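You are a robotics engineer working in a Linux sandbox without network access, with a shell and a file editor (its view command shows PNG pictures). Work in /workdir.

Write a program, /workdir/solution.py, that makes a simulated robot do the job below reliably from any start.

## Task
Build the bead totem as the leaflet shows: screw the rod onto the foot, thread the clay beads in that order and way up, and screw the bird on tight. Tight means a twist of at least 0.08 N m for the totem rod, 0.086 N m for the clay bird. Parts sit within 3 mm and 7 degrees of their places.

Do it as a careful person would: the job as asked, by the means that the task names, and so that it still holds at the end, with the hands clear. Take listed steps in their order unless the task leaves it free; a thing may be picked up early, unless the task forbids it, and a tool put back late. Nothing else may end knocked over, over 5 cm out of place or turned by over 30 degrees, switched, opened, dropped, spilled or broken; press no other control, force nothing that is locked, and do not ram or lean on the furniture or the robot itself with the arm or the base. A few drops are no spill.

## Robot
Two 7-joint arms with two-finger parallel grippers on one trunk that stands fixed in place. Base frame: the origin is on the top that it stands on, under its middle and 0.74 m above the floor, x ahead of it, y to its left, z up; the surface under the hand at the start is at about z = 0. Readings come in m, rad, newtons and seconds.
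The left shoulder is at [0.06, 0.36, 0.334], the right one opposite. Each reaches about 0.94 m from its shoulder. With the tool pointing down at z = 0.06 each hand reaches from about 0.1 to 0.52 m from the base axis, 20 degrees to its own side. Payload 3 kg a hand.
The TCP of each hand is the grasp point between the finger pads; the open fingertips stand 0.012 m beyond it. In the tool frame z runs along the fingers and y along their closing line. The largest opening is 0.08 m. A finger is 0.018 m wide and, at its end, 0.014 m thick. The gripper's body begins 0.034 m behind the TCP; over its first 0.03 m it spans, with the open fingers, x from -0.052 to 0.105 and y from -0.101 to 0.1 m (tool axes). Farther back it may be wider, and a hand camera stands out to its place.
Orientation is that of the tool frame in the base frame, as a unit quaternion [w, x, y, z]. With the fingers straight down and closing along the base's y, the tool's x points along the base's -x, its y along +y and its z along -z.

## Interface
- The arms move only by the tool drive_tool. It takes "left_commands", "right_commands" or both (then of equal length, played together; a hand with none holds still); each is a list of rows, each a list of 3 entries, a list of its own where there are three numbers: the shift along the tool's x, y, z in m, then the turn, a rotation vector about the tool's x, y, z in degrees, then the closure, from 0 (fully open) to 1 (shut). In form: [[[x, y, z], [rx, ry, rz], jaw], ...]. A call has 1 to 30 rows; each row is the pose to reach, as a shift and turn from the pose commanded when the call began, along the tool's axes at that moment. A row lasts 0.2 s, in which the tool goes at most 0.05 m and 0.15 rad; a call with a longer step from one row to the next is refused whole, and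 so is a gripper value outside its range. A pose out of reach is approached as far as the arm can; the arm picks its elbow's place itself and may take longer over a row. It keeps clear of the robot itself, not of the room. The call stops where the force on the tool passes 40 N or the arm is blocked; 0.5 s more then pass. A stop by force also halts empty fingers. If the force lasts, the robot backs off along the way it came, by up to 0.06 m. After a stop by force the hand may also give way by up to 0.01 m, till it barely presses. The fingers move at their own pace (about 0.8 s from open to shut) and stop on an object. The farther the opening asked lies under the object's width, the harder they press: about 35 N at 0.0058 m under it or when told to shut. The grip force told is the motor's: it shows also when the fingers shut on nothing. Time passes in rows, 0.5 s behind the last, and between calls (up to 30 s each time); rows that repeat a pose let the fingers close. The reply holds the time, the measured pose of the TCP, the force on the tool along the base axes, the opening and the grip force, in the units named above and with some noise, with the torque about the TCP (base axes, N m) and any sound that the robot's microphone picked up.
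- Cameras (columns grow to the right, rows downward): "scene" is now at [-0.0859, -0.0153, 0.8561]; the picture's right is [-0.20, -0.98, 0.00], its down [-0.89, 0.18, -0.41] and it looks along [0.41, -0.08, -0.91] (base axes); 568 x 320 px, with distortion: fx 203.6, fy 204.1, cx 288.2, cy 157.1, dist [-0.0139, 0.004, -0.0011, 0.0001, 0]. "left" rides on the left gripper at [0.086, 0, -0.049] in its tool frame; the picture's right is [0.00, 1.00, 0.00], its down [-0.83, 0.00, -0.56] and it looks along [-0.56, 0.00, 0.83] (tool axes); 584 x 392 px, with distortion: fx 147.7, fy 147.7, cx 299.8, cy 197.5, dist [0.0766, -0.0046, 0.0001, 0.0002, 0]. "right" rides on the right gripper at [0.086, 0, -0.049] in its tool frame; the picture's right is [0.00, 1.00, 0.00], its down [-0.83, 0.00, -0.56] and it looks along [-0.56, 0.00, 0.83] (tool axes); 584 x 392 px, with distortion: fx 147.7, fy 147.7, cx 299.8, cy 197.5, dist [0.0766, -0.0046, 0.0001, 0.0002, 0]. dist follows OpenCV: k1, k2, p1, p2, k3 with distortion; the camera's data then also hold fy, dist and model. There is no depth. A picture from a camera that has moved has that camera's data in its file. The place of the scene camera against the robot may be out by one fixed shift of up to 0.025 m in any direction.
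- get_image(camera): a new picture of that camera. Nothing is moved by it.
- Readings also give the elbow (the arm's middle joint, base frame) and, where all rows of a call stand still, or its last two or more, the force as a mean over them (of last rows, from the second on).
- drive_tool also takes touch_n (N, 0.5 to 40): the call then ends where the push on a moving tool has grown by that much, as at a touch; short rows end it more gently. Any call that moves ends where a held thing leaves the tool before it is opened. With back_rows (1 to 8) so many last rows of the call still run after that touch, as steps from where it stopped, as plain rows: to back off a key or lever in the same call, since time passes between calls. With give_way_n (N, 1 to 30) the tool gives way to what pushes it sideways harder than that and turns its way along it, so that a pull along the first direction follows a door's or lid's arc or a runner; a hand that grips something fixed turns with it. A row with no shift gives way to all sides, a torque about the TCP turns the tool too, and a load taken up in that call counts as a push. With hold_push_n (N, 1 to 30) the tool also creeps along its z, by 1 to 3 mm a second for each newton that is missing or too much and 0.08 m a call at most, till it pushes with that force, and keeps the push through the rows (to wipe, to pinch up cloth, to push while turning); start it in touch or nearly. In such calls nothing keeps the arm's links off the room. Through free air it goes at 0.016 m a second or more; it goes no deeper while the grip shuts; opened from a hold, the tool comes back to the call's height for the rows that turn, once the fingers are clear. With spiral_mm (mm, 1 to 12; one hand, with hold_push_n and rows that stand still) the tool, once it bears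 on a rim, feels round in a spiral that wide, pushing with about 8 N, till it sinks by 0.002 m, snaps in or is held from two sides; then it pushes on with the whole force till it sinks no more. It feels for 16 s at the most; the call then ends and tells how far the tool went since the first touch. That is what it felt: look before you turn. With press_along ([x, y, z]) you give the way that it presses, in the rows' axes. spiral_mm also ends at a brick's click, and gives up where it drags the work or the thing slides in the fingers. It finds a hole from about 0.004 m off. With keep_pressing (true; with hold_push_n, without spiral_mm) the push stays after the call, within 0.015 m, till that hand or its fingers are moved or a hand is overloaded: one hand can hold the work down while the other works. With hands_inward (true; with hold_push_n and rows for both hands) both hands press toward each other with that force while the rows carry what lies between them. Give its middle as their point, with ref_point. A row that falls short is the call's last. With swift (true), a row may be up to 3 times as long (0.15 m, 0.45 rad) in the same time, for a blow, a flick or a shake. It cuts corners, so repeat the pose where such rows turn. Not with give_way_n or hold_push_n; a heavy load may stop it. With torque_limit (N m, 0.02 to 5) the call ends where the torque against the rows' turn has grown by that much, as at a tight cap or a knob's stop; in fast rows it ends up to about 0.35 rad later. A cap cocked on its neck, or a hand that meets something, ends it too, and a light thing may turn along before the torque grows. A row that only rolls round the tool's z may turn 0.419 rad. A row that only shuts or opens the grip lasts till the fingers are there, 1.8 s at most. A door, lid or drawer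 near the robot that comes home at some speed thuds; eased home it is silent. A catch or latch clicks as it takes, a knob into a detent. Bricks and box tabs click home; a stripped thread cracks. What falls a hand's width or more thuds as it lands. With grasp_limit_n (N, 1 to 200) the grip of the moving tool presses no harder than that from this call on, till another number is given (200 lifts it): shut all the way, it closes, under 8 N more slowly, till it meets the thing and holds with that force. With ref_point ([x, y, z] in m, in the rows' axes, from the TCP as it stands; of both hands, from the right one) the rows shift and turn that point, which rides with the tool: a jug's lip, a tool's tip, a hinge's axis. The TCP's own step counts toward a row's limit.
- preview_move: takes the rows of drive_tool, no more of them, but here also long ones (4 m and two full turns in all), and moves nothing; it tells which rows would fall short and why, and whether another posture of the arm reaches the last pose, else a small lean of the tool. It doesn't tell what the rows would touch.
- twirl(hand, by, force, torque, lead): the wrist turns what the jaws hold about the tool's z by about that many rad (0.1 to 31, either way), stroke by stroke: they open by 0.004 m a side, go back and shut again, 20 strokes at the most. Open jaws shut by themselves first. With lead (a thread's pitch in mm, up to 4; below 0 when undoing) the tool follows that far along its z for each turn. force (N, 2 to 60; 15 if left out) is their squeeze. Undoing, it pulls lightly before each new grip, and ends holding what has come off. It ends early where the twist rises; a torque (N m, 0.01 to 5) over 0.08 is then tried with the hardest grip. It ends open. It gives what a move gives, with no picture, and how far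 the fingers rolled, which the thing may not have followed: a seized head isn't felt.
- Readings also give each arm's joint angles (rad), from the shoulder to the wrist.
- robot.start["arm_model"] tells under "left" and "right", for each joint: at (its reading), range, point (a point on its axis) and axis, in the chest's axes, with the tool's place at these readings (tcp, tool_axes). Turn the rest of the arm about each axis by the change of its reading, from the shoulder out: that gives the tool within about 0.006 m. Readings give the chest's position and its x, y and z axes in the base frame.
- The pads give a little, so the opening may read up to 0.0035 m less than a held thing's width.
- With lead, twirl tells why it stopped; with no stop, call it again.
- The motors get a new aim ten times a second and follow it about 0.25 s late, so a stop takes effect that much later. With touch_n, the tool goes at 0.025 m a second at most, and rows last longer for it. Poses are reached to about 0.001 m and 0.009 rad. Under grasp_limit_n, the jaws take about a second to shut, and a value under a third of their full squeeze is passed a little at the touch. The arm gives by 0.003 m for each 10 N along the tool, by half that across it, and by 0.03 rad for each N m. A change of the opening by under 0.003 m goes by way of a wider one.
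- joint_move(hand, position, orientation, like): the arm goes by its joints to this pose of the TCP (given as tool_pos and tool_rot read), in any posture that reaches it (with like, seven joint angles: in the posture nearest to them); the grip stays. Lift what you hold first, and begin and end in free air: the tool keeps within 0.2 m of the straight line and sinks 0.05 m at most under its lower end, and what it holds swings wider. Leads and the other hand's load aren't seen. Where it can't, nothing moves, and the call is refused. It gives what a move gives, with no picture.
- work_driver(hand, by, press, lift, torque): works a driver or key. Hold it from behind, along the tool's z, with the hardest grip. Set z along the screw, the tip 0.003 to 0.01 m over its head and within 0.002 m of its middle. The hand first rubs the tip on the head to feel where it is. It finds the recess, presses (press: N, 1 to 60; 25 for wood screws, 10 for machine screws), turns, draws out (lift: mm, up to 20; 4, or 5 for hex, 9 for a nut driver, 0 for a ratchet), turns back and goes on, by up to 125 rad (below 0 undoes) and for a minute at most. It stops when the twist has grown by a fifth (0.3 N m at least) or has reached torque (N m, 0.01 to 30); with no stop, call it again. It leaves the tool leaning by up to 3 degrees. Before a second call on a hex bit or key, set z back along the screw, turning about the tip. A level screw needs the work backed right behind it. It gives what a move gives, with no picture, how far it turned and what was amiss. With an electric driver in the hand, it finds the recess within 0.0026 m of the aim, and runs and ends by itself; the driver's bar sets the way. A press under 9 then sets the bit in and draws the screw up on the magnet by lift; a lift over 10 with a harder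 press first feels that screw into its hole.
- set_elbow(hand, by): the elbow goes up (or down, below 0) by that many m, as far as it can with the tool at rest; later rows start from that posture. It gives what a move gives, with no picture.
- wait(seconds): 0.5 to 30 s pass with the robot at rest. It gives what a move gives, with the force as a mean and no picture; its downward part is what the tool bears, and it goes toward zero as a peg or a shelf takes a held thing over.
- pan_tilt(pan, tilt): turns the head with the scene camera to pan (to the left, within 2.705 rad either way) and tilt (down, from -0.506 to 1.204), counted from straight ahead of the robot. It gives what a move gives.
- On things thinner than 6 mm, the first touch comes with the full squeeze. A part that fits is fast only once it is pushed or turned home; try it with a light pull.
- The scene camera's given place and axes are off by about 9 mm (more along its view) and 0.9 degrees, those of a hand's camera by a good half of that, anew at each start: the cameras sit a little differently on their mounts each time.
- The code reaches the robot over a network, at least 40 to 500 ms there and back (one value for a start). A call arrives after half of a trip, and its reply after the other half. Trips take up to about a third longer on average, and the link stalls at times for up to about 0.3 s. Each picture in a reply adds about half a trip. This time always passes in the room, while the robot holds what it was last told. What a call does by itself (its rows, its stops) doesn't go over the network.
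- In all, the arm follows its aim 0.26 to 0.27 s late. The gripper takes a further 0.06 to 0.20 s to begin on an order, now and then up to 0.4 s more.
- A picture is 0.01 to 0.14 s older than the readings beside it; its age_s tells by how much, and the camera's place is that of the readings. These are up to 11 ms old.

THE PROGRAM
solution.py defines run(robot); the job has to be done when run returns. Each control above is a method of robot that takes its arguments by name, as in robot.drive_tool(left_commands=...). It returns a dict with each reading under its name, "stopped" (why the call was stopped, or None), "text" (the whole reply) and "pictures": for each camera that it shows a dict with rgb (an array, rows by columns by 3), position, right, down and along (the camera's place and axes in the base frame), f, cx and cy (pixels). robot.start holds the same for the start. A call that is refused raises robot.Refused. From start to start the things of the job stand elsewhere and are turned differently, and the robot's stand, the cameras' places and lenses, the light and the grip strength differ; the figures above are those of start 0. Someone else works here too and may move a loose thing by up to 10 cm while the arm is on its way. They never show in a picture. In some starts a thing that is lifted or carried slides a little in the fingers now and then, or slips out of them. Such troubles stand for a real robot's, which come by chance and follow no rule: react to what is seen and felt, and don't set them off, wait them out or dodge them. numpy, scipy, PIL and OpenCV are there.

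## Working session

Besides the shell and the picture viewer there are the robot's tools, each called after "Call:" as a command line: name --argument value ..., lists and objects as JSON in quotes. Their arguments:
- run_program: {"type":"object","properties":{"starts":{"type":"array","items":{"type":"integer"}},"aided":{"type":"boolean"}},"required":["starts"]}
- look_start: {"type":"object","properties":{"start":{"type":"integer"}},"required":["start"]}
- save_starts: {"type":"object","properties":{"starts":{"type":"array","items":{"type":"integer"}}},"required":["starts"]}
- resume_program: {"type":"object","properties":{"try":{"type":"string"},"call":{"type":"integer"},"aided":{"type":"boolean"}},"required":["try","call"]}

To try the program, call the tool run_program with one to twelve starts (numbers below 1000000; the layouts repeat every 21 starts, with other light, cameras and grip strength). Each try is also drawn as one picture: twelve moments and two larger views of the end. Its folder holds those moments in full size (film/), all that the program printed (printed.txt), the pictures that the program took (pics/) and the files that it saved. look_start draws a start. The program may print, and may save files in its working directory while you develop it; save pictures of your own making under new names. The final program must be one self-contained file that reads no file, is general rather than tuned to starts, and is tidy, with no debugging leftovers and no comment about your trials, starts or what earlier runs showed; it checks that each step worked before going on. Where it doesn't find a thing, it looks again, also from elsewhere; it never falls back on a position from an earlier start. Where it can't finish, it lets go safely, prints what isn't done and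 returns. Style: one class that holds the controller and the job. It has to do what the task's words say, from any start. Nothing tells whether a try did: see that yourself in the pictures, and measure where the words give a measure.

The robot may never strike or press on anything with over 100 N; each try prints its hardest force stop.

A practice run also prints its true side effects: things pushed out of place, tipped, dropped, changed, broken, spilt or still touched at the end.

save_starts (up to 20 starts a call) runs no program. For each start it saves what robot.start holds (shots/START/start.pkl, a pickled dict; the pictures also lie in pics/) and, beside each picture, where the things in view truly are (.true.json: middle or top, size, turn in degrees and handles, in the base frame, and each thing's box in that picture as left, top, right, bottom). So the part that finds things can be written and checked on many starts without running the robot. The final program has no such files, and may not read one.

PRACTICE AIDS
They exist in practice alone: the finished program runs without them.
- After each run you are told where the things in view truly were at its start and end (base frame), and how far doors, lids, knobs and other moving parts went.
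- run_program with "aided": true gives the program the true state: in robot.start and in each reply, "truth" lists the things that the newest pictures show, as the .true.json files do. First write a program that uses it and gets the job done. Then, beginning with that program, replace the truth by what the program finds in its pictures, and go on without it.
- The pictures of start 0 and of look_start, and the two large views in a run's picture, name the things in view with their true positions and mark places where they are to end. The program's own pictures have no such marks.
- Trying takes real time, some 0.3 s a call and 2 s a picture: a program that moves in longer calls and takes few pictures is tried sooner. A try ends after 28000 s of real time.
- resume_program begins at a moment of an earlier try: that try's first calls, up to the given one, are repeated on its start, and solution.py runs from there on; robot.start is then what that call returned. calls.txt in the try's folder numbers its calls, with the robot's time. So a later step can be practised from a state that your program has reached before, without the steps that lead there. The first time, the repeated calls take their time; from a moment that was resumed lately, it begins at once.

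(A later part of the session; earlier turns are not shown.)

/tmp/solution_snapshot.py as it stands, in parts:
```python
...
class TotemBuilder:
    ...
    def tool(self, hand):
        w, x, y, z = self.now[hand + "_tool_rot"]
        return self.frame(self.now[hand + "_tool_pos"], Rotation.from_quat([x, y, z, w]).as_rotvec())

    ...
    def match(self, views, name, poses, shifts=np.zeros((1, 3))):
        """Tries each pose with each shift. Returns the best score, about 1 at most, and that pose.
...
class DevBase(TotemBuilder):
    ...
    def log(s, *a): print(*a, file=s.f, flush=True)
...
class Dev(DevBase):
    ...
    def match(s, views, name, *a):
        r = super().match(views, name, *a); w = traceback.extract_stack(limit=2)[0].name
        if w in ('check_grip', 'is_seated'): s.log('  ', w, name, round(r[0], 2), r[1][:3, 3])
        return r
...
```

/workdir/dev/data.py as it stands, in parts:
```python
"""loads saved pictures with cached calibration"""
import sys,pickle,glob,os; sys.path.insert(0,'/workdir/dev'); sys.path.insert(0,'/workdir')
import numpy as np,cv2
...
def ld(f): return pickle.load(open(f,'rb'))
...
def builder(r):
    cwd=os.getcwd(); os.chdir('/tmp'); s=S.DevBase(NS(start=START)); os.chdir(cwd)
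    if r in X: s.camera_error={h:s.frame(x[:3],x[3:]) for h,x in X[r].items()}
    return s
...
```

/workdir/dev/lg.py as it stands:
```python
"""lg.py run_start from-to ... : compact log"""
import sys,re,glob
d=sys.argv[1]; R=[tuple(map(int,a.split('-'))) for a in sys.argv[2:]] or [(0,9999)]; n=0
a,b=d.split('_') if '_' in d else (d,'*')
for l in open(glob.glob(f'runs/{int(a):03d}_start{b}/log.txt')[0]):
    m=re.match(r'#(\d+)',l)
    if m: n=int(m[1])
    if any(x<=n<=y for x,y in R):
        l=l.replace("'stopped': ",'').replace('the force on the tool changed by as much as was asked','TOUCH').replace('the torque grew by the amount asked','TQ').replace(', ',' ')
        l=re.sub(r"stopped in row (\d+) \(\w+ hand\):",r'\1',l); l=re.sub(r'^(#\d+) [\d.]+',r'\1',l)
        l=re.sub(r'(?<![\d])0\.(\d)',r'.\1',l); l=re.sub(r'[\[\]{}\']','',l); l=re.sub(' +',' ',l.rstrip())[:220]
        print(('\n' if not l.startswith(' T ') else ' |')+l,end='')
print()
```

Call:
run_program --starts '[10,21,25,36,44,47,48,49,50,53,54,55]' --aided true

```text
start 10: the program ran to its end; ended at 1131 s after 528 calls; force stops 0; side effects: none; picture: runs/022_start10/film.png
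truly, at the start (base frame, m): clay drum bead middle [0.2, -0.266, 0.01], turned -24.0 degrees; clay ball bead middle [0.436, -0.063, 0.015], turned -52.0 degrees; clay flower bead middle [0.187, -0.179, 0.008], turned 80.0 degrees; clay bowl bead middle [0.377, 0.064, 0.011], turned 164.0 degrees; clay barrel bead middle [0.188, 0.201, 0.009], turned 128.0 degrees; clay block bead middle [0.253, -0.195, 0.01], turned 107.0 degrees; clay wheel bead middle [0.137, 0.127, 0.008], turned -172.0 degrees; clay cone bead middle [0.378, -0.166, 0.012], turned 106.0 degrees; totem rod middle [0.32, -0.34, 0.107], turned 180.0 degrees; clay bird middle [0.084, 0.024, 0.023], turned 93.0 degrees; leaflet middle [0.597, -0.044, 0.133], turned -90.0 degrees; totem foot middle [0.28, -0.05, 0.022], turned -90.0 degrees
truly, at the end (base frame, m): clay drum bead middle [0.28, -0.049, 0.058], turned 8.0 degrees; clay ball bead middle [0.28, -0.049, 0.083], turned -12.0 degrees; clay flower bead middle [0.279, -0.05, 0.106], turned -138.0 degrees; clay bowl bead middle [0.279, -0.049, 0.125], turned -127.0 degrees; clay wheel bead middle [0.28, -0.05, 0.181], turned 52.0 degrees; clay cone bead middle [0.28, -0.049, 0.201], turned 102.0 degrees; totem rod middle [0.28, -0.05, 0.128], turned -83.0 degrees; clay bird middle [0.28, -0.051, 0.236], turned 81.0 degrees
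265 moved
The totem is built.
1130.9 cpu 42

start 21: the program ran to its end; ended at 622 s after 364 calls; force stops 2, the hardest at 40 N; side effects: none; picture: runs/022_start21/film.png
truly, at the start (base frame, m): clay drum bead middle [0.269, -0.339, 0.01], turned 97.0 degrees; clay ball bead middle [0.191, 0.116, 0.015], turned 81.0 degrees; clay flower bead middle [0.148, -0.237, 0.008], turned 179.0 degrees; clay bowl bead middle [0.112, -0.041, 0.011], turned 98.0 degrees; clay barrel bead middle [0.408, -0.116, 0.009], turned -161.0 degrees; clay block bead middle [0.507, -0.358, 0.01], turned -150.0 degrees; clay wheel bead middle [0.435, -0.201, 0.008], turned 75.0 degrees; clay cone bead middle [0.325, -0.546, 0.012], turned -18.0 degrees; totem rod middle [0.32, -0.44, 0.107], turned 180.0 degrees; clay bird middle [0.399, 0.064, 0.023], turned 11.0 degrees; leaflet middle [0.592, -0.079, 0.133], turned -89.0 degrees; totem foot middle [0.28, -0.15, 0.022], turned -90.0 degrees
truly, at the end (base frame, m): clay drum bead middle [0.28, -0.149, 0.058], turned -170.0 degrees; clay ball bead middle [0.28, -0.15, 0.083], turned -77.0 degrees; clay flower bead middle [0.279, -0.15, 0.106], turned -45.0 degrees; clay bowl bead middle [0.28, -0.149, 0.125], turned -128.0 degrees; clay barrel bead middle [0.279, -0.15, 0.144], turned 12.0 degrees; clay block bead middle [0.507, -0.358, 0.01], turned -150.0 degrees; clay wheel bead middle [0.435, -0.201, 0.008], turned 75.0 degrees; clay cone bead middle [0.325, -0.546, 0.012], turned -18.0 degrees; totem rod middle [0.28, -0.15, 0.128], turned -117.0 degrees; clay bird middle [0.399, 0.064, 0.023], turned 11.0 degrees
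246 slid bowl
246 the bowl slid in the fingers
359 an arm met something
359 an arm met something
Not done: the block is not on the totem; the wheel is not on the totem; the cone is not on the totem; the bird is not on the totem.
622.2 cpu 32

start 25: the program ran to its end; ended at 1119 s after 576 calls; force stops 0; side effects: none; picture: runs/022_start25/film.png
truly, at the start (base frame, m): clay drum bead middle [0.4, -0.424, 0.01], turned 81.0 degrees; clay ball bead middle [0.242, -0.32, 0.015], turned 179.0 degrees; clay flower bead middle [0.277, 0.057, 0.008], turned -115.0 degrees; clay bowl bead middle [0.271, 0.147, 0.011], turned -82.0 degrees; clay barrel bead middle [0.173, -0.263, 0.009], turned -7.0 degrees; clay block bead middle [0.323, -0.33, 0.01], turned -63.0 degrees; clay wheel bead middle [0.107, 0.134, 0.008], turned 44.0 degrees; clay cone bead middle [0.39, -0.27, 0.012], turned 33.0 degrees; totem rod middle [0.32, -0.44, 0.107], turned 180.0 degrees; clay bird middle [0.379, 0.057, 0.023], turned 168.0 degrees; leaflet middle [0.58, -0.126, 0.133], turned -92.0 degrees; totem foot middle [0.28, -0.15, 0.022], turned -90.0 degrees
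truly, at the end (base frame, m): clay drum bead middle [0.281, -0.15, 0.058], turned 167.0 degrees; clay ball bead middle [0.28, -0.15, 0.083], turned 4.0 degrees; clay flower bead middle [0.28, -0.15, 0.106], turned -47.0 degrees; clay bowl bead middle [0.28, -0.15, 0.125], turned -127.0 degrees; clay barrel bead middle [0.28, -0.15, 0.144], turned 143.0 degrees; clay block bead middle [0.28, -0.15, 0.163], turned 42.0 degrees; clay wheel bead middle [0.28, -0.15, 0.181], turned -30.0 degrees; clay cone bead middle [0.28, -0.15, 0.201], turned -37.0 degrees; clay bird middle [0.28, -0.15, 0.236], turned 42.0 degrees
59 the rod did not come up with the hand
182 moved
238 slid flower
238 the flower slid in the fingers
The totem is built.
1118.4 cpu 48

start 36: the program ran to its end; ended at 1334 s after 785 calls; force stops 1, the hardest at 40 N; side effects: none; picture: runs/022_start36/film.png
truly, at the start (base frame, m): clay drum bead middle [0.46, -0.455, 0.01], turned 28.0 degrees; clay ball bead middle [0.401, 0.026, 0.015], turned -58.0 degrees; clay flower bead middle [0.366, -0.488, 0.008], turned 25.0 degrees; clay bowl bead middle [0.283, 0.046, 0.011], turned 20.0 degrees; clay barrel bead middle [0.189, 0.07, 0.009], turned -17.0 degrees; clay block bead middle [0.268, -0.291, 0.01], turned -50.0 degrees; clay wheel bead middle [0.067, -0.081, 0.008], turned 108.0 degrees; clay cone bead middle [0.159, -0.234, 0.012], turned -53.0 degrees; totem rod middle [0.32, -0.39, 0.107], turned 180.0 degrees; clay bird middle [0.365, 0.137, 0.023], turned -160.0 degrees; leaflet middle [0.562, -0.035, 0.133], turned -89.0 degrees; totem foot middle [0.28, -0.1, 0.022], turned -90.0 degrees
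truly, at the end (base frame, m): clay drum bead middle [0.272, -0.099, 0.058], turned 146.0 degrees; clay ball bead middle [0.272, -0.098, 0.083], turned 33.0 degrees; clay flower bead middle [0.272, -0.098, 0.106], turned -136.0 degrees; clay bowl bead middle [0.272, -0.098, 0.125], turned 34.0 degrees; clay barrel bead middle [0.272, -0.097, 0.144], turned -79.0 degrees; clay block bead middle [0.271, -0.098, 0.163], turned 136.0 degrees; clay wheel bead middle [0.272, -0.097, 0.181], turned -122.0 degrees; clay cone bead middle [0.272, -0.098, 0.201], turned -80.0 degrees; totem rod middle [0.272, -0.098, 0.128], turned -96.0 degrees; clay bird middle [0.272, -0.097, 0.236], turned -118.0 degrees
145 the hole of the drum was not found
260 slid flower
260 the flower slid in the fingers
417 an arm met something
499 slid wheel
499 the wheel slid in the fingers
539 stopped (right hand): the held thing left the tool; the commanded pose is now the measured one
542 the wheel slipped out of the fingers
697 the thread of the bird did not take
The totem is built.
1333.9 cpu 65

start 44: the program ran to its end; ended at 990 s after 568 calls; force stops 0; side effects: none; picture: runs/022_start44/film.png
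truly, at the start (base frame, m): clay drum bead middle [0.443, -0.219, 0.01], turned 175.0 degrees; clay ball bead middle [0.275, -0.037, 0.015], turned -107.0 degrees; clay flower bead middle [0.323, -0.353, 0.008], turned -125.0 degrees; clay bowl bead middle [0.295, 0.115, 0.011], turned 17.0 degrees; clay barrel bead middle [0.401, -0.116, 0.009], turned 4.0 degrees; clay block bead middle [0.195, -0.344, 0.01], turned 146.0 degrees; clay wheel bead middle [0.406, -0.015, 0.008], turned -1.0 degrees; clay cone bead middle [0.465, -0.315, 0.012], turned -8.0 degrees; totem rod middle [0.32, -0.44, 0.107], turned 180.0 degrees; clay bird middle [0.247, 0.031, 0.023], turned -163.0 degrees; leaflet middle [0.605, -0.07, 0.133], turned -90.0 degrees; totem foot middle [0.28, -0.15, 0.022], turned -90.0 degrees
truly, at the end (base frame, m): clay drum bead middle [0.269, -0.145, 0.058], turned -146.0 degrees; clay ball bead middle [0.269, -0.146, 0.083], turned 28.0 degrees; clay flower bead middle [0.269, -0.146, 0.106], turned 45.0 degrees; clay bowl bead middle [0.269, -0.146, 0.125], turned -146.0 degrees; clay barrel bead middle [0.27, -0.145, 0.144], turned -169.0 degrees; clay block bead middle [0.269, -0.145, 0.163], turned 33.0 degrees; clay wheel bead middle [0.269, -0.145, 0.181], turned 153.0 degrees; clay cone bead middle [0.27, -0.145, 0.201], turned -8.0 degrees; totem rod middle [0.269, -0.145, 0.128], turned -91.0 degrees; clay bird middle [0.269, -0.145, 0.236], turned -98.0 degrees
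125 the drum did not come up with the hand
The totem is built.
989.8 cpu 45

start 47: the program ran to its end; ended at 829 s after 482 calls; force stops 0; side effects: none; picture: runs/022_start47/film.png
truly, at the start (base frame, m): clay drum bead middle [0.301, -0.434, 0.01], turned -67.0 degrees; clay ball bead middle [0.22, 0.121, 0.015], turned -34.0 degrees; clay flower bead middle [0.343, -0.203, 0.008], turned 8.0 degrees; clay bowl bead middle [0.135, 0.125, 0.011], turned 11.0 degrees; clay barrel bead middle [0.208, -0.215, 0.009], turned -23.0 degrees; clay block bead middle [0.114, -0.04, 0.01], turned 125.0 degrees; clay wheel bead middle [0.328, 0.079, 0.008], turned 65.0 degrees; clay cone bead middle [0.396, -0.333, 0.012], turned 126.0 degrees; totem rod middle [0.32, -0.34, 0.107], turned 180.0 degrees; clay bird middle [0.339, 0.189, 0.023], turned 172.0 degrees; leaflet middle [0.552, -0.16, 0.133], turned -94.0 degrees; totem foot middle [0.28, -0.05, 0.022], turned -90.0 degrees
truly, at the end (base frame, m): clay drum bead middle [0.279, -0.05, 0.058], turned -150.0 degrees; clay ball bead middle [0.28, -0.05, 0.083], turned -102.0 degrees; clay flower bead middle [0.279, -0.051, 0.106], turned 134.0 degrees; clay bowl bead middle [0.279, -0.051, 0.125], turned -125.0 degrees; clay barrel bead middle [0.279, -0.05, 0.144], turned 21.0 degrees; clay block bead middle [0.279, -0.05, 0.163], turned -80.0 degrees; clay wheel bead middle [0.279, -0.05, 0.181], turned 122.0 degrees; clay cone bead middle [0.279, -0.051, 0.201], turned 124.0 degrees; totem rod middle [0.279, -0.05, 0.128], turned -84.0 degrees; clay bird middle [0.279, -0.051, 0.236], turned 94.0 degrees
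The totem is built.
828.6 cpu 35

start 48: the program ran to its end; ended at 1054 s after 576 calls; force stops 0; side effects: none; picture: runs/022_start48/film.png
truly, at the start (base frame, m): clay drum bead middle [0.286, 0.037, 0.01], turned 170.0 degrees; clay ball bead middle [0.09, -0.097, 0.015], turned 90.0 degrees; clay flower bead middle [0.115, -0.226, 0.008], turned -126.0 degrees; clay bowl bead middle [0.19, 0.102, 0.011], turned 160.0 degrees; clay barrel bead middle [0.213, 0.007, 0.009], turned -157.0 degrees; clay block bead middle [0.341, -0.108, 0.01], turned 13.0 degrees; clay wheel bead middle [0.352, 0.142, 0.008], turned 29.0 degrees; clay cone bead middle [0.249, -0.222, 0.012], turned 41.0 degrees; totem rod middle [0.27, -0.39, 0.107], turned 180.0 degrees; clay bird middle [0.103, 0.048, 0.023], turned -50.0 degrees; leaflet middle [0.533, -0.139, 0.133], turned -93.0 degrees; totem foot middle [0.23, -0.1, 0.022], turned -90.0 degrees
truly, at the end (base frame, m): clay drum bead middle [0.229, -0.101, 0.058], turned 7.0 degrees; clay ball bead middle [0.23, -0.101, 0.083], turned -5.0 degrees; clay flower bead middle [0.23, -0.1, 0.106], turned 176.0 degrees; clay bowl bead middle [0.229, -0.1, 0.125], turned 141.0 degrees; clay barrel bead middle [0.229, -0.101, 0.144], turned -141.0 degrees; clay block bead middle [0.23, -0.1, 0.163], turned 129.0 degrees; clay wheel bead middle [0.23, -0.101, 0.181], turned 29.0 degrees; clay cone bead middle [0.23, -0.1, 0.201], turned 58.0 degrees; totem rod middle [0.229, -0.1, 0.128], turned -95.0 degrees; clay bird middle [0.229, -0.1, 0.236], turned -33.0 degrees
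451 the bird did not come up with the hand
The totem is built.
1054.3 cpu 58

start 49: the program ran to its end; ended at 1086 s after 572 calls; force stops 0; side effects: none; picture: runs/022_start49/film.png
truly, at the start (base frame, m): clay drum bead middle [0.289, -0.482, 0.01], turned -109.0 degrees; clay ball bead middle [0.101, -0.064, 0.015], turned -149.0 degrees; clay flower bead middle [0.42, -0.075, 0.008], turned 31.0 degrees; clay bowl bead middle [0.385, 0.188, 0.011], turned 119.0 degrees; clay barrel bead middle [0.405, -0.261, 0.009], turned -97.0 degrees; clay block bead middle [0.341, -0.249, 0.01], turned 77.0 degrees; clay wheel bead middle [0.278, 0.169, 0.008], turned -99.0 degrees; clay cone bead middle [0.209, -0.238, 0.012], turned 130.0 degrees; totem rod middle [0.32, -0.39, 0.107], turned 180.0 degrees; clay bird middle [0.272, 0.028, 0.023], turned -117.0 degrees; leaflet middle [0.59, -0.139, 0.133], turned -90.0 degrees
truly, at the end (base frame, m): clay drum bead middle [0.279, -0.1, 0.058], turned 146.0 degrees; clay ball bead middle [0.278, -0.099, 0.083], turned 122.0 degrees; clay flower bead middle [0.278, -0.1, 0.106], turned 45.0 degrees; clay bowl bead middle [0.279, -0.1, 0.125], turned 124.0 degrees; clay block bead middle [0.279, -0.1, 0.163], turned -147.0 degrees; clay wheel bead middle [0.279, -0.099, 0.181], turned -123.0 degrees; clay cone bead middle [0.279, -0.1, 0.201], turned 151.0 degrees; totem rod middle [0.279, -0.1, 0.128], turned -84.0 degrees; clay bird middle [0.279, -0.099, 0.236], turned -86.0 degrees
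200 the flower did not come up with the hand
400 slid wheel
400 the wheel slid in the fingers
The totem is built.
1086.3 cpu 43

start 50: the program ran to its end; ended at 1123 s after 619 calls; force stops 0; side effects: none; picture: runs/022_start50/film.png
truly, at the start (base frame, m): clay drum bead middle [0.318, -0.145, 0.01], turned 136.0 degrees; clay ball bead middle [0.112, 0.113, 0.015], turned 87.0 degrees; clay flower bead middle [0.079, -0.12, 0.008], turned -161.0 degrees; clay bowl bead middle [0.348, 0.338, 0.011], turned 11.0 degrees; clay barrel bead middle [0.347, -0.072, 0.009], turned -96.0 degrees; clay block bead middle [0.245, -0.065, 0.01], turned 166.0 degrees; clay wheel bead middle [0.441, 0.236, 0.008], turned -68.0 degrees; clay cone bead middle [0.447, -0.005, 0.012], turned -109.0 degrees; totem rod middle [0.32, -0.24, 0.107], turned 180.0 degrees; clay bird middle [0.372, 0.168, 0.023], turned -105.0 degrees; leaflet middle [0.603, 0.014, 0.133], turned -89.0 degrees; totem foot middle [0.28, 0.05, 0.022], turned -90.0 degrees
truly, at the end (base frame, m): clay drum bead middle [0.28, 0.05, 0.058], turned 162.0 degrees; clay flower bead middle [0.279, 0.049, 0.106], turned 128.0 degrees; clay bowl bead middle [0.279, 0.049, 0.125], turned -86.0 degrees; clay block bead middle [0.28, 0.05, 0.163], turned 118.0 degrees; clay wheel bead middle [0.279, 0.049, 0.181], turned -32.0 degrees; clay cone bead middle [0.279, 0.05, 0.201], turned -115.0 degrees; totem rod middle [0.279, 0.049, 0.128], turned -117.0 degrees; clay bird middle [0.28, 0.048, 0.236], turned 99.0 degrees; leaflet middle [0.589, 0.67, 0.133], turned -90.0 degrees
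289 slid barrel
289 the barrel slid in the fingers
535 the thread of the bird did not take
The totem is built.
1122.8 cpu 46

start 53: the program ran to its end; ended at 907 s after 500 calls; force stops 0; side effects: none; picture: runs/022_start53/film.png
truly, at the start (base frame, m): clay drum bead middle [0.468, -0.305, 0.01], turned -11.0 degrees; clay ball bead middle [0.356, -0.067, 0.015], turned -90.0 degrees; clay flower bead middle [0.404, 0.216, 0.008], turned 81.0 degrees; clay bowl bead middle [0.38, 0.322, 0.011], turned 68.0 degrees; clay barrel bead middle [0.236, -0.161, 0.009], turned 170.0 degrees; clay block bead middle [0.451, -0.104, 0.01], turned 95.0 degrees; clay wheel bead middle [0.103, 0.075, 0.008], turned 106.0 degrees; clay cone bead middle [0.363, -0.334, 0.012], turned -36.0 degrees; totem rod middle [0.32, -0.24, 0.107], turned 180.0 degrees; clay bird middle [0.141, 0.154, 0.023], turned -171.0 degrees; leaflet middle [0.601, -0.017, 0.133], turned -90.0 degrees
truly, at the end (base frame, m): clay drum bead middle [0.28, 0.052, 0.058], turned -18.0 degrees; clay flower bead middle [0.28, 0.052, 0.106], turned -7.0 degrees; clay bowl bead middle [0.28, 0.052, 0.125], turned -39.0 degrees; clay barrel bead middle [0.279, 0.051, 0.144], turned -153.0 degrees; clay block bead middle [0.28, 0.051, 0.163], turned -6.0 degrees; clay wheel bead middle [0.279, 0.051, 0.181], turned -63.0 degrees; clay cone bead middle [0.28, 0.051, 0.201], turned -20.0 degrees; totem rod middle [0.28, 0.052, 0.128], turned -119.0 degrees; clay bird middle [0.28, 0.051, 0.236], turned 110.0 degrees; leaflet middle [0.589, 0.67, 0.133], turned -90.0 degrees
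60 moved
130 moved
The totem is built.
907.2 cpu 38

start 54: the program ran to its end; ended at 999 s after 565 calls; force stops 0; side effects: none; picture: runs/022_start54/film.png
truly, at the start (base frame, m): clay drum bead middle [0.369, -0.398, 0.01], turned -6.0 degrees; clay ball bead middle [0.338, -0.067, 0.015], turned -96.0 degrees; clay flower bead middle [0.061, -0.196, 0.008], turned 27.0 degrees; clay bowl bead middle [0.127, 0.117, 0.011], turned 159.0 degrees; clay barrel bead middle [0.301, 0.075, 0.009], turned -109.0 degrees; clay block bead middle [0.156, -0.228, 0.01], turned 71.0 degrees; clay wheel bead middle [0.295, 0.211, 0.008], turned 130.0 degrees; clay cone bead middle [0.303, -0.261, 0.012], turned 11.0 degrees; totem rod middle [0.27, -0.39, 0.107], turned 180.0 degrees; clay bird middle [0.162, 0.023, 0.023], turned -6.0 degrees; leaflet middle [0.532, -0.031, 0.133], turned -96.0 degrees; totem foot middle [0.23, -0.1, 0.022], turned -90.0 degrees
truly, at the end (base frame, m): clay drum bead middle [0.231, -0.1, 0.058], turned 162.0 degrees; clay ball bead middle [0.23, -0.1, 0.083], turned -30.0 degrees; clay flower bead middle [0.23, -0.1, 0.106], turned 173.0 degrees; clay bowl bead middle [0.23, -0.1, 0.125], turned -41.0 degrees; clay block bead middle [0.23, -0.099, 0.163], turned -8.0 degrees; clay wheel bead middle [0.23, -0.1, 0.181], turned -63.0 degrees; clay cone bead middle [0.231, -0.1, 0.201], turned 4.0 degrees; totem rod middle [0.23, -0.1, 0.128], turned -84.0 degrees; clay bird middle [0.23, -0.101, 0.236], turned 77.0 degrees
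172 moved
360 slid block
The totem is built.
998.6 cpu 48

start 55: the program ran to its end; ended at 910 s after 492 calls; force stops 0; side effects: none; picture: runs/022_start55/film.png
truly, at the start (base frame, m): clay drum bead middle [0.254, -0.274, 0.01], turned 62.0 degrees; clay ball bead middle [0.129, 0.129, 0.015], turned -37.0 degrees; clay flower bead middle [0.373, -0.264, 0.008], turned -94.0 degrees; clay bowl bead middle [0.339, 0.128, 0.011], turned 110.0 degrees; clay barrel bead middle [0.195, 0.099, 0.009], turned -99.0 degrees; clay block bead middle [0.417, 0.025, 0.01], turned -9.0 degrees; clay wheel bead middle [0.192, 0.247, 0.008], turned 146.0 degrees; clay cone bead middle [0.424, -0.386, 0.012], turned -121.0 degrees; totem rod middle [0.32, -0.34, 0.107], turned 180.0 degrees; clay bird middle [0.44, 0.171, 0.023], turned 110.0 degrees; leaflet middle [0.595, -0.065, 0.133], turned -90.0 degrees; totem foot middle [0.28, -0.05, 0.022], turned -90.0 degrees
truly, at the end (base frame, m): clay drum bead middle [0.28, -0.05, 0.058], turned 102.0 degrees; clay ball bead middle [0.28, -0.051, 0.083], turned -81.0 degrees; clay flower bead middle [0.279, -0.05, 0.106], turned -46.0 degrees; clay bowl bead middle [0.279, -0.05, 0.125], turned 101.0 degrees; clay block bead middle [0.28, -0.05, 0.163], turned -46.0 degrees; clay wheel bead middle [0.28, -0.051, 0.181], turned 79.0 degrees; clay cone bead middle [0.28, -0.05, 0.201], turned -31.0 degrees; totem rod middle [0.28, -0.05, 0.128], turned -84.0 degrees; clay bird middle [0.28, -0.051, 0.236], turned 83.0 degrees
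The totem is built.
910.1 cpu 35
```

```bash
cd /workdir; cat /tmp/p4.txt; python3 dev/lg.py 22_21 347-360 | cut -c1-170; tail -7 runs/022_start21/calls.txt | cut -c1-200;  python3 dev/lg.py 22_36 410-421 | cut -c1-170 | grep -v "look [lr]"; for s in 36 44; do python3 dev/lg.py 22_$s | grep -E "T (foot|rod)" | sed -E 's/ \| T (drum|ball|flower|bowl|barrel|block|wheel|cone|bird)[^|]*//g' | awk '{print}' | grep -v "twist\|stroke" | cut -c1-150 | tail -n +7 | head -12; done
```

```text
4_start0 rod 0.77 [-0.05  0.39] t93 | drum 0.46 [0.03 0.67] t0 | ball 0.54 [-0.03  0.48] t50 | barrel 0.69 [0.07 0.38] t0
_start12 rod 1.13 [-0.05  0.39] t93 | ball 0.49 [-0.03  0.49] t0 | barrel 0.67 [0.07 0.38] t0
4_start6 rod 1.19 [-0.05  0.39] t93 | drum 0.50 [0.04 0.61] t90 | ball 0.51 [0.02 0.38] t70
_start21 rod 0.76 [0.01 0.38] t93 | drum 0.47 [0.03 0.67] t0 | ball 0.54 [0.02 0.38] t70 | barrel 0.72 [0.07 0.38] t0
_start23 rod 0.80 [-0.02  0.51] t93 | ball 0.50 [-0.04  0.49] t70 | barrel 0.73 [0.07 0.38] t0
_start26 rod 0.90 [-0.06  0.38] t93 | ball 0.53 [-0.04  0.47] t50 | barrel 0.68 [-0.22 -0.23] t0
_start28 rod 0.81 [-0.06  0.39] t93 | drum 0.46 [0.03 0.6 ] t0 | ball 0.57 [-0.04  0.49] t70 | barrel 0.66 [0.07 0.45] t90
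_start33 rod 1.07 [-0.05  0.39] t93 | ball 0.54 [-0.03  0.46] t0 | barrel 0.68 [0.06 0.38] t90
_start39 rod 0.84 [-0.01  0.51] t93 | drum 0.46 [0.03 0.57] t0 | ball 0.55 [-0.04  0.49] t70 | barrel 0.72 [0.07 0.38] t0

#348 free_hands/let_go/set_jaw l .3242 -.1046 .1654 F .05 .29 .35 o .0802 .2
#349 free_hands/park/travel l .363 -.0091 .2569 F .0 .3 -.3 o .0802 .0
#350 free_hands/park/travel l .466 .717 .5032 F -.4 -.4 -.6 o .0802 .1
#351 free_hands/park/travel r .4653 -.7173 .504 F -.6 .0 .0 o .0799 .1
==== ADD block cpu 31
#352 approach/enter/travel r .5062 -.3558 .0639 F -.3 1.1 .3 o .0799 .0
#353 pick/approach/look r .5064 -.3559 .0642 F -.11 .21 .13 o .0799 .0
 refine block 1 .92 .507 -.3562 0. yaw 30 tilt 0
#355 pick r .5072 -.3561 .0591 F -.11 -.22 -.01 o .0518 .0
#356 pick r .5063 -.3547 .0148 F -.07 -.23 -.17 o .0518 .1
#357 pick/look r .5063 -.3547 .0149 F -.03 -.16 .26 o .0518 .0
#359 pick/settle r .507 -.3558 .0127 F .05 -.2 -.12 o .0518 .1
SETBACK an arm met something
SETBACK an arm met something
#360 free_hands/park/travel r .5275 -.3475 .0433 F .4 -.1 -1.2 o .0649 .1
357 615.6 s wait
358 615.7 s get_image
359 617.0 s drive_tool
360 617.8 s drive_tool
361 618.6 s drive_tool
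362 619.9 s joint_move
363 622.2 s joint_move

#410 enter/travel l .4946 -.3386 .3598 F .6 .5 .9 o .0796 .2
#411 approach/enter/travel l .2679 -.2896 .0633 F .3 .0 -1.3 o .0796 .1
 refine block 1 .96 .2678 -.2916 0. yaw 41 tilt 0
#414 pick l .267 -.2925 .059 F .11 .02 -.17 o .0519 .0
#415 pick l .2692 -.2906 .0155 F .09 -.47 -.12 o .0519 .1
SETBACK an arm met something
#418 free_hands/let_go/set_jaw l .2679 -.2916 .0123 F .0 .14 .42 o .08 .0
#419 free_hands/park/travel l .28 -.2874 .0124 F -6.2 -1.9 7.4 o .0801 .9
#420 park/travel l .5814 -.1284 .3636 F -.2 .1 -1.3 o .0796 .0
#421 park/travel l .5843 .204 .7307 F .2 .1 -1.4 o .0796 .0
#67 screw/start_thread/put_over l .2794 -.0997 .2023 F .27 4.41 4.39 o .0078 22.7 8 TOUCH | T rod .28 -.1 .134 -90.0 0
 TWIST rod .135 False 180.5 grip 22.7
#70 screw/start_thread l .2803 -.1 .2018 F .33 -1.25 -7.39 o .0078 22.8 | T rod .28 -.1 .133 90.0 0
#71 screw/start_thread l .2803 -.0998 .2017 F .04 -.18 -8.96 o .0078 22.7 | T rod .28 -.099 .133 91.0 0 | T foot .28 -.099 .022 -90.0 0
 TWIST rod .07 True 174.8 grip 43.0
 TWIST rod .135 True 11.4 grip 43.0
#129 thread/put_over/settle r .2729 -.0992 .2261 F -1.9 2.57 -.22 o .0534 17.2| T rod .272 -.099 .128 -96.0 0
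#130 thread/put_over r .2723 -.0986 .2239 F -2.1 1.5 -1.1 o .0534 17.0 5 TOUCH| T rod .271 -.098 .128 -96.0 0
#132 thread/put_over/settle r .2738 -.0971 .2253 F -3.06 -.17 -.84 o .0534 17.2| T rod .272 -.098 .128 -96.0 0
#134 thread/put_over/settle r .2713 -.0985 .2256 F -.15 .2 -.88 o .0534 16.9| T rod .271 -.098 .128 -96.0 0
#136 thread/put_over/settle r .2737 -.099 .2248 F -2.18 1.57 -1.27 o .0534 17.0| T rod .272 -.098 .128 -96.0 0 | T foot .272 -.098 .022 -102.0 0
#137 thread/put_over/settle r .274 -.0994 .2252 F -2.51 1.61 -1.87 o .0534 17.1| T rod .272 -.099 .128 -96.0 0
#66 start_thread/put_over/settle r .2795 -.1495 .2107 F .02 .33 -1.25 o .0077 32.9 | T rod .28 -.149 .141 -79.0 1
#67 start_thread/put_over/settle r .2821 -.1504 .2117 F .1 -.25 -1.23 o .0077 32.5 | T rod .282 -.149 .142 -79.0 1
#68 start_thread/put_over/settle r .2801 -.1509 .2118 F .06 -.16 -1.27 o .0077 33.0 | T rod .28 -.15 .142 -78.0 1
#69 screw/start_thread/put_over r .2798 -.1501 .2033 F -2.75 -.87 6.4 o .0077 32.9 8 TOUCH | T rod .28 -.15 .134 -78.0 0
 TWIST rod .135 False 180.7 grip 32.7
#72 screw/start_thread r .2798 -.1498 .2024 F .91 1.2 -5.87 o .0077 33.0 | T rod .28 -.15 .133 103.0 0
 TWIST rod .07 True 5.1 grip 42.6
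 TWIST rod .135 True 10.6 grip 42.4
#297 thread r .2704 -.1473 .1951 F 2.38 .94 -.3 o .0472 3.0| T rod .269 -.145 .128 -90.0 0
#298 thread r .2703 -.1473 .134 F 2.73 .15 .1 o .047 2.3| T foot .269 -.145 .022 -109.0 0
#423 thread/put_over l .2702 -.1437 .2144 F -.36 -.92 -.12 o .0322 16.9| T rod .27 -.145 .128 -90.0 0
#424 thread l .2702 -.1442 .1972 F -.07 -.07 -.38 o .0322 16.6| T rod .269 -.145 .128 -90.0 0
```

```bash
cd /workdir && python3 - <<'E'
import re,glob,collections
D=collections.defaultdict(list)
for f in sorted(glob.glob('runs/019_*/log.txt')+glob.glob('runs/022_*/log.txt')):
    for l in open(f):
        if '==== ADD' in l: n=l.split()[2]
        m=re.match(r'#\d+ \S+ \S*pick/set_jaw (.) \[(.*?)\] F \[(.*?)\] o (\S+) (\S+)',l)
        if m and float(m[5])>5: D[n].append((round(1000*eval(m[2])[2],1),m[1],round(eval(m[3])[2],1)))
for n,v in D.items():
    v.sort(); print(n,len(v),[a[0] for a in v[:6]],v[-1][0],'big',[a for a in v if abs(a[2])>1.5])
E
python3 dev/lg.py 22_36 60-112 | cut -c1-130 | grep -v "look [lr]" | awk 'NR<16 || NR%4==0 || /TWIST/' | head -42; python3 dev/lg.py 22_44 69-104 | cut -c1-130 | awk 'NR<7 || NR%4==0'
```

```text
rod 25 [175.9, 175.9, 176.1, 176.1, 176.3, 176.4] 177.4 big []
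drum 28 [12.7, 12.9, 13.2, 13.3, 13.4, 13.5] 15.4 big []
ball 26 [16.5, 16.6, 16.6, 16.7, 16.8, 17.1] 18.7 big []
flower 30 [12.4, 12.5, 12.5, 12.5, 12.6, 12.6] 16.8 big [(12.5, 'l', 2.1)]
bowl 24 [17.6, 17.6, 17.9, 18.2, 18.3, 18.6] 20.0 big []
barrel 24 [12.8, 12.9, 13.0, 13.3, 13.3, 13.4] 17.5 big []
block 27 [12.3, 12.4, 12.4, 12.4, 12.7, 12.8] 46.0 big []
wheel 24 [12.6, 13.2, 13.3, 13.7, 13.7, 13.7] 16.4 big []
cone 20 [12.3, 12.4, 12.6, 12.8, 13.0, 13.0] 17.0 big [(12.6, 'r', 3.0)]
bird 30 [22.2, 22.5, 22.6, 22.7, 22.7, 22.9] 31.2 big [(29.6, 'r', 2.1)]

#60 approach/enter/travel l .2804 -.1009 .2486 F .2 -.9 -1.7 o .0078 22.6 | T rod .281 -.101 .18 -90.0 0
 check_grip rod ends .47 .2787 -.0976 .0844
 check_grip rod ends .42 .2807 -.0995 .0819
 refine foot 1 .72 .2797 -.1002 0. yaw 0 tilt 0
#63 screw/carry l .279 -.1009 .2196 F .08 -.04 -1.81 o .0078 22.5 | T rod .28 -.102 .151 -90.0 0
 check_grip rod ends .5 .2805 -.1011 .0537
 check_grip rod ends .49 .2805 -.1011 .0537
 refine foot 1 .72 .2798 -.1001 0. yaw 0 tilt 0
#66 start_thread/put_over/settle l .2789 -.1002 .2109 F .01 -.1 -1.49 o .0078 22.9 | T rod .28 -.101 .142 -90.0 0
#67 screw/start_thread/put_over l .2794 -.0997 .2023 F .27 4.41 4.39 o .0078 22.7 8 TOUCH | T rod .28 -.1 .134 -90.0 0
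 under .0374
#68 screw/start_thread/twist/twist/roll l .2805 -.1002 .2017 F .9 -1.0 -.4 o .0078 22.7 | T rod .28 -.1 .133 91.0 0
 TWIST rod .135 False 180.5 grip 22.7
#69 screw/start_thread l .2805 -.1002 .2017 F .84 -2.0 .03 o .0078 22.5
#70 screw/start_thread l .2803 -.1 .2018 F .33 -1.25 -7.39 o .0078 22.8 | T rod .28 -.1 .133 90.0 0
#74 screw/stroke/roll l .2778 -.0986 .2027 F .4 .4 -.1 o .0198 .0
#78 screw/stroke/roll l .2757 -.097 .2018 F .2 -.3 .7 o .0197 .0 | T rod .278 -.097 .132 -89.0 0 | T foot .278 -.097 .022 -93.0 0
#82 screw/stroke/roll l .2725 -.0969 .2004 F -.3 -.1 -.8 o .0196 .0 | T rod .275 -.097 .131 -89.0 0
#86 screw/stroke/roll l .2715 -.0972 .2005 F 1.3 -.3 .0 o .0196 .0
#90 screw/stroke/roll l .2716 -.0964 .1987 F .2 -.2 -.6 o .0194 .0 | T rod .273 -.097 .129 -89.0 0
 TWIST rod .07 True 174.8 grip 43.0
 TWIST rod .135 True 11.4 grip 43.0
#96 screw/let_go/set_jaw l .2701 -.0965 .1974 F -.02 .11 .07 o .0796 .1
#101 park/travel l .4657 .7163 .5042 F .4 .7 -.1 o .0796 .1
#105 pick r .4602 -.4565 .0591 F .32 -.14 -.11 o .0742 .0
#111 pick r .4595 -.4569 .0629 F .04 -.12 -.64 o .0534 16.9 | T drum .458 -.457 .06 28.0 0

#69 screw/start_thread/put_over r .2798 -.1501 .2033 F -2.75 -.87 6.4 o .0077 32.9 8 TOUCH | T rod .28 -.15 .134 -78.0 0
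 under .038
#70 screw/start_thread/twist/twist/roll r .2799 -.1496 .2023 F .0 -.8 3.9 o .0077 32.7 | T rod .28 -.15 .133 102.0 0
 TWIST rod .135 False 180.7 grip 32.7
#71 screw/start_thread r .2798 -.1499 .2024 F 1.37 2.61 -.13 o .0077 33.4
#73 screw/start_thread r .2798 -.1498 .2024 F .83 .62 -6.64 o .0077 32.3
#77 screw/stroke/twist/twist/roll r .2783 -.1475 .2035 F -.7 -3.4 -.4 o .0079 41.4 | T rod .278 -.149 .132 104.0 0 | T foot .278 -
#81 screw/stroke/twist/twist/roll r .2767 -.1481 .2018 F .9 .0 -.2 o .0076 42.1 | T rod .276 -.15 .131 104.0 0 | T foot .276 -.15 
#85 screw/stroke/twist/twist/roll r .2751 -.1485 .2014 F 2.1 -.1 .6 o .0075 41.6 | T rod .275 -.15 .13 105.0 0 | T foot .275 -.15 
#89 screw/stroke/twist/twist/roll r .2737 -.1482 .2019 F 2.4 .4 .0 o .0076 41.6 | T rod .274 -.149 .129 105.0 0
#93 screw/stroke/twist/twist/roll r .2708 -.1464 .1985 F 1.9 .2 -.3 o .0077 42.0 | T rod .27 -.149 .128 105.0 0 | T foot .271 -.14
#97 screw/stroke/twist/twist/roll r .2691 -.1477 .1975 F -1.0 1.4 .5 o .0075 42.6 4 TQ | T rod .27 -.145 .128 -81.0 0 | T foot .27
 TWIST rod .135 True 10.6 grip 42.4
 is_seated rod ends .24 .2781 -.1482 .029
```

```bash
cd /workdir && export OMP_NUM_THREADS=1; python3 - <<'E'
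import sys; sys.path.insert(0,'/workdir/dev')
from data import *
s=builder('x')
for part in ('rod','bird'):
    print(part,end=': ')
    for f in sorted(glob.glob(f'runs/0[12][92]_*/p*_{part}_checkseat.pkl')):
        d=ld(f); s.now=d['r']; T=s.tool(d['cam']); print(f.split('/')[1][1:].replace('start',''),np.degrees(T[:2,2]).round(1),(1000*(T[:2,3]-d['truth']['rod']['centre'][:2])).round(),end=' | ')
    print()
E
python3 dev/lg.py 22_36 684-698 | cut -c1-140 | grep -v "look [lr]\|settle"; python3 dev/lg.py 22_50 520-536 | cut -c1-140 | grep -v "look [lr]\|settle"
```

```text
rod: 19_0 [ 0.1 -0. ] [-2.  0.] | 19_1 [-0.  -0.2] [-2.  1.] | 19_10 [ 0. -0.] [1. 2.] | 19_12 [-0.1  0. ] [ 2. -1.] | 19_21 [ 0.2 -0. ] [-1. -0.] | 19_22 [-0. -0.] [ 0. -0.] | 19_25 [ 0.  -0.2] [ 0. -1.] | 19_3 [-0.1  0.1] [-2.  1.] | 19_30 [0.  0.2] [-0. -2.] | 19_36 [-0.  0.] [-1. -1.] | 19_6 [-0.  0.] [-1. -1.] | 19_9 [0.2 0.2] [-1.  2.] | 22_10 [-0.  0.] [-1.  0.] | 22_21 [-0. -0.] [-1.  1.] | 22_25 [-0.1 -0. ] [-1.  0.] | 22_36 [-0.  0.] [-1.  1.] | 22_44 [-0. -0.] [-2. -4.] | 22_47 [0.  0.2] [0. 0.] | 22_48 [0.1 0.1] [0. 1.] | 22_49 [-0.2  0.2] [1. 0.] | 22_50 [-0.1 -0. ] [2. 1.] | 22_53 [0.1 0. ] [-3. -2.] | 22_54 [0.1 0.1] [0. 1.] | 22_55 [-0.  0.] [ 0. -1.] | 
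bird: 19_0 [-0.6 -0.3] [-1.  1.] | 19_1 [ 0.1 -0.1] [ 1. -1.] | 19_12 [0.4 0. ] [-0. -1.] | 19_22 [ 0. -0.] [-1.  0.] | 19_25 [-0.  0.] [-1.  2.] | 19_3 [ 0.  -0.2] [ 1. -0.] | 19_30 [ 0.2 -0.1] [0. 0.] | 19_6 [0.  0.2] [-1. -0.] | 19_9 [0.1 0. ] [ 0. -1.] | 22_10 [ 0.1 -0.2] [ 0. -2.] | 22_25 [0.4 0. ] [-1.  1.] | 22_36 [-0.2  0.1] [0. 3.] | 22_44 [ 0.1 -0.1] [-1.  1.] | 22_47 [ 0.1 -0.1] [-0.  0.] | 22_48 [0.1 0.1] [ 1. -1.] | 22_49 [-0.1 -0.1] [0. 1.] | 22_50 [ 0.1 -0.1] [1. 0.] | 22_53 [-0.1 -0.3] [-0.  1.] | 22_54 [ 0. -0.] [1. 1.] | 22_55 [-0.  0.] [ 0. -1.] | 

#685 screw/start_thread/put_over l .2695 -.0988 .245 F -.4 -.4 1.0 o .0251 19.6 6 TOUCH | T bird .273 -.101 .246 146.0 3
 under .2215
#689 screw/start_thread/put_over l .2738 -.1003 .2443 F -1.4 .2 .2 o .0251 19.6 6 TOUCH | T bird .278 -.103 .246 146.0 4
 under .2208
#691 screw/start_thread/put_over l .2702 -.0962 .2402 F -.84 .3 2.15 o .0251 19.8 | T bird .274 -.099 .242 146.0 4
 under .2167
#692 screw/start_thread/twist/twist/roll l .2742 -.0998 .2396 F -2.0 -2.5 4.0 o .0244 40.8 | T bowl .272 -.098 .125 34.0 0 | T barrel .272 -
 TWIST bird .135 False 180.6 grip 40.8
#693 screw/start_thread l .274 -.0998 .2397 F .01 -2.86 1.14 o .0244 40.8
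#694 screw/start_thread l .274 -.0994 .241 F -.58 -2.97 -.8 o .0244 40.7 | T bird .27 -.097 .242 -35.0 3
#695 screw/start_thread l .2744 -.0998 .2428 F -.36 -.7 -.58 o .0244 41.2 | T bird .271 -.097 .244 -35.0 3
#696 screw/start_thread l .2747 -.0986 .244 F -.22 -.38 -.05 o .0244 40.6 | T bird .271 -.096 .245 -35.0 3
#697 screw/start_thread/lift_off l .2709 -.0967 .2853 F -.19 .32 -.29 o .0244 40.4 | T barrel .272 -.098 .144 -78.0 0 | T bird .267 -.094 .2
SETBACK the thread of the bird did not take
#698 approach/enter/travel l .4515 .0373 .2062 F .7 .3 -.5 o .0244 41.0 | T bird .447 .038 .207 -10.0 18

#520 screw/start_thread/put_over l .2815 .0486 .2444 F -.4 -.1 .8 o .0249 21.9 6 TOUCH | T bird .284 .045 .246 -56.0 5
 under .2205
#522 screw/start_thread/put_over l .2783 .0471 .2444 F .7 .2 .2 o .0249 22.0 7 TOUCH | T bird .28 .044 .246 -56.0 6
 under .2205
#524 screw/start_thread/put_over l .2819 .046 .2439 F .5 .1 .7 o .0249 21.8 6 TOUCH | T bird .284 .043 .246 -56.0 7
 under .22
#529 screw/start_thread/put_over l .2788 .0507 .2412 F -.2 -.6 .8 o .0249 22.0 7 TOUCH | T bird .281 .047 .243 -56.0 7
 under .2173
#530 screw/start_thread/twist/twist/roll l .2813 .0484 .2412 F -2.9 -4.2 3.1 o .0249 21.9 | T rod .28 .049 .128 -111.0 0 | T bird .279 .052 
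 TWIST bird .135 False 180.5 grip 21.9
#531 screw/start_thread l .2809 .0485 .2413 F -1.02 -3.95 .24 o .0249 22.1 | T rod .279 .049 .128 -111.0 0
#532 screw/start_thread l .2812 .0487 .2423 F -1.87 -3.18 -1.72 o .0249 22.2 | T wheel .279 .05 .181 -25.0 0 | T cone .28 .05 .201 -108.0 0 
#533 screw/start_thread l .2822 .0489 .2441 F -1.33 -.81 -.05 o .0249 21.6 | T wheel .279 .049 .181 -25.0 0 | T cone .279 .05 .201 -108.0 0 
#534 screw/start_thread l .2813 .0485 .2449 F -.11 .14 -.23 o .0249 21.7 | T rod .279 .049 .128 -111.0 0 | T bird .279 .052 .247 123.0 7
#535 screw/start_thread/lift_off l .2786 .0505 .2868 F .17 .13 -.04 o .0249 21.7 | T bird .276 .054 .289 123.0 7
SETBACK the thread of the bird did not take
#536 approach/enter/travel l .3199 -.17 .0733 F -.1 .4 -.5 o .0249 22.3 | T bird .317 -.168 .075 150.0 7
```

```bash
cd /workdir && cat > dev/pk.py <<'E'
import re,glob,sys
for f in sorted(glob.glob(f'runs/0{sys.argv[1]}_start*/log.txt')):
    out=[]
    for l in open(f):
        if '==== ADD' in l: out.append([l.split()[2]])
        if ' under' in l and out: out[-1].append(str(round(float(l.split()[1])*1000,1)))
    print(f.split('/')[1][9:],' | '.join(' '.join(o) for o in out if len(o)>(1 if o[0] in('rod','bird') else 3)))
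E
python3 dev/pk.py 22; python3 dev/lg.py 22_36 660-684 | cut -c1-140 | grep -v "look [lr]\|travel" | tail -22; python3 dev/lg.py 22_50 495-519 | cut -c1-140 | grep -v "look [lr]\|travel" | tail -22|head -17
```

```text
10 rod 37.9 | barrel 215.2 208.7 201.0 | block 215.5 209.1 208.6 209.7 200.9 | bird 216.5
21 rod 38.1 | ball 220.4 220.7 215.7 200.7 | bowl 215.0 208.3 209.4 200.9
25 rod 38.2 | barrel 215.8 208.3 200.8 | wheel 214.5 209.0 201.3 | bird 217.1
36 rod 37.4 | drum 214.1 209.3 208.5 210.3 210.0 208.8 210.3 209.3 209.4 | drum 216.1 209.5 200.7 | barrel 215.2 210.3 200.4 | bird 221.7 221.6 221.2 221.1 221.5 220.8 216.7 | bird 221.2 217.4
44 rod 38.0 | barrel 214.7 208.7 202.4 | bird 216.6
47 rod 37.7 | barrel 214.4 209.3 200.7 | block 214.8 209.1 201.2 | wheel 214.8 209.1 201.3 | cone 215.5 208.2 201.6 | bird 220.9 216.7
48 rod 38.4 | block 215.9 209.6 201.0 | bird 215.5
49 rod 43.6 38.4 | block 215.1 210.6 201.2 | cone 215.2 209.9 209.0 209.6 201.1 | bird 216.9
50 rod 38.0 | barrel 214.7 209.9 200.2 | block 214.9 208.1 208.4 201.2 | cone 214.6 209.2 209.4 200.5 | bird 221.4 221.2 221.1 220.5 220.5 220.0 217.3 | bird 215.8
53 rod 38.1 | drum 214.4 208.5 209.2 201.2 | flower 214.0 207.7 208.9 207.7 201.8 | barrel 215.5 208.6 200.8 | wheel 214.8 210.2 210.5 201.2 | bird 217.6
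54 rod 37.9 | drum 221.4 221.6 214.9 209.9 200.7 | ball 214.6 209.4 200.9 | bowl 215.5 209.5 201.4 | block 214.6 207.8 201.4 | bird 216.1
55 rod 37.3 | barrel 215.0 209.9 209.4 209.6 209.7 200.2 | wheel 215.6 209.5 210.2 201.0 | bird 215.6
#667 start_thread/put_over/settle l .2726 -.0983 .2498 F .17 -.08 -.39 o .0251 20.2 | T bird .276 -.101 .251 146.0 3
#668 start_thread/put_over/settle l .2713 -.0988 .2495 F .02 -.03 -.48 o .0251 19.8 | T bird .275 -.102 .251 146.0 3
#669 screw/start_thread/put_over l .2715 -.0991 .2452 F .0 -.4 -.5 o .0251 19.8 6 TOUCH | T bird .275 -.102 .246 146.0 2
 under .2217
#670 start_thread/put_over/settle l .2705 -.0975 .2497 F -.08 .33 -.62 o .0251 20.1 | T bird .274 -.1 .251 146.0 2
#671 screw/start_thread/put_over l .2707 -.0979 .2451 F .0 -.8 1.0 o .0251 19.9 6 TOUCH | T bird .275 -.1 .246 146.0 2
 under .2216
#672 start_thread/put_over/settle l .2714 -.1006 .25 F -.14 .42 -.42 o .0251 19.6 | T bird .275 -.103 .251 146.0 2
#673 start_thread/put_over/settle l .2718 -.0995 .2487 F -.22 .14 -.65 o .0251 19.8 | T bird .276 -.102 .25 146.0 2
#674 start_thread/put_over/settle l .2706 -.1005 .2499 F -.13 -.17 -.27 o .0251 19.4 | T bird .274 -.103 .251 146.0 2
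#675 start_thread/put_over/settle l .2719 -.0999 .2491 F .35 -.18 -.48 o .0251 19.9 | T bird .276 -.103 .25 146.0 2
#676 screw/start_thread/put_over l .2717 -.1001 .2447 F -.1 -.6 .9 o .0251 19.7 6 TOUCH | T bird .276 -.103 .246 146.0 3
 under .2212
#677 start_thread/put_over/settle l .2736 -.0959 .2502 F .11 .19 -.34 o .0251 19.4 | T bird .277 -.099 .251 146.0 3
#678 start_thread/put_over/settle l .272 -.0974 .249 F .16 -.12 -.36 o .0251 19.9 | T bird .276 -.1 .25 146.0 3
#679 start_thread/put_over/settle l .2727 -.0981 .2497 F .04 -.18 -.73 o .0251 20.0 | T bird .277 -.101 .251 146.0 2
#680 start_thread/put_over/settle l .273 -.097 .2492 F -.21 .01 -.44 o .0251 19.0 | T bird .277 -.1 .251 146.0 2
#681 screw/start_thread/put_over l .2729 -.0974 .2446 F .0 -.4 .6 o .0251 19.2 6 TOUCH | T bird .277 -.1 .246 146.0 3
 under .2211
#682 start_thread/put_over/settle l .2697 -.0987 .2494 F -.05 .19 -.24 o .0251 19.9 | T bird .273 -.101 .251 146.0 3
#683 start_thread/put_over/settle l .2694 -.0998 .249 F .04 .13 -.7 o .0251 19.4 | T bird .273 -.102 .25 146.0 3
#684 start_thread/put_over/settle l .2695 -.0986 .2497 F .23 -.09 -.43 o .0251 19.9 | T bird .273 -.101 .251 146.0 3
#502 screw/carry l .28 .0478 .2579 F .51 -.42 -.71 o .0249 21.6 | T bird .282 .045 .259 -56.0 3
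 check_grip bird .4 .2825 .0442 .236
 check_grip bird .33 .2801 .0478 .2351
 refine foot 1 .71 .2797 .0478 0. yaw 0 tilt 0
#505 start_thread/put_over/settle l .28 .0481 .2508 F -.14 .12 -.7 o .0249 21.9 | T bird .282 .045 .252 -56.0 3
#506 start_thread/put_over/settle l .2802 .0472 .25 F .15 -.22 -.22 o .0249 22.2 | T bird .282 .044 .251 -56.0 3
#507 start_thread/put_over/settle l .279 .048 .25 F -.17 .23 -.57 o .0249 22.0 | T bird .281 .045 .251 -56.0 3
#508 start_thread/put_over/settle l .2801 .0482 .2497 F -.1 -.18 -.65 o .0249 21.9 | T bird .282 .045 .251 -56.0 3
#509 screw/start_thread/put_over l .2806 .0472 .2453 F -1.4 -.4 .7 o .0249 21.8 6 TOUCH | T bird .283 .044 .246 -56.0 0
 under .2214
#510 start_thread/put_over/settle l .2782 .0482 .2492 F .13 .12 -.15 o .0249 21.8 | T bird .281 .045 .25 -56.0 0
#511 start_thread/put_over/settle l .2795 .0484 .2501 F .01 -.09 -.45 o .0249 22.5 | T bird .282 .045 .251 -56.0 0
#512 start_thread/put_over/settle l .2793 .0487 .2504 F .15 .0 -.44 o .0249 22.1 | T bird .281 .046 .251 -56.0 0
#513 screw/start_thread/put_over l .2795 .0485 .2451 F .0 -.7 .7 o .0249 21.9 6 TOUCH | T bird .282 .045 .246 -56.0 1
 under .2212
#514 start_thread/put_over/settle l .2807 .0461 .25 F .13 -.2 -.16 o .0249 21.3 | T bird .283 .043 .251 -56.0 1
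#515 start_thread/put_over/settle l .2797 .046 .25 F -.31 .09 -.61 o .0249 21.7 | T bird .282 .043 .251 -56.0 1
```

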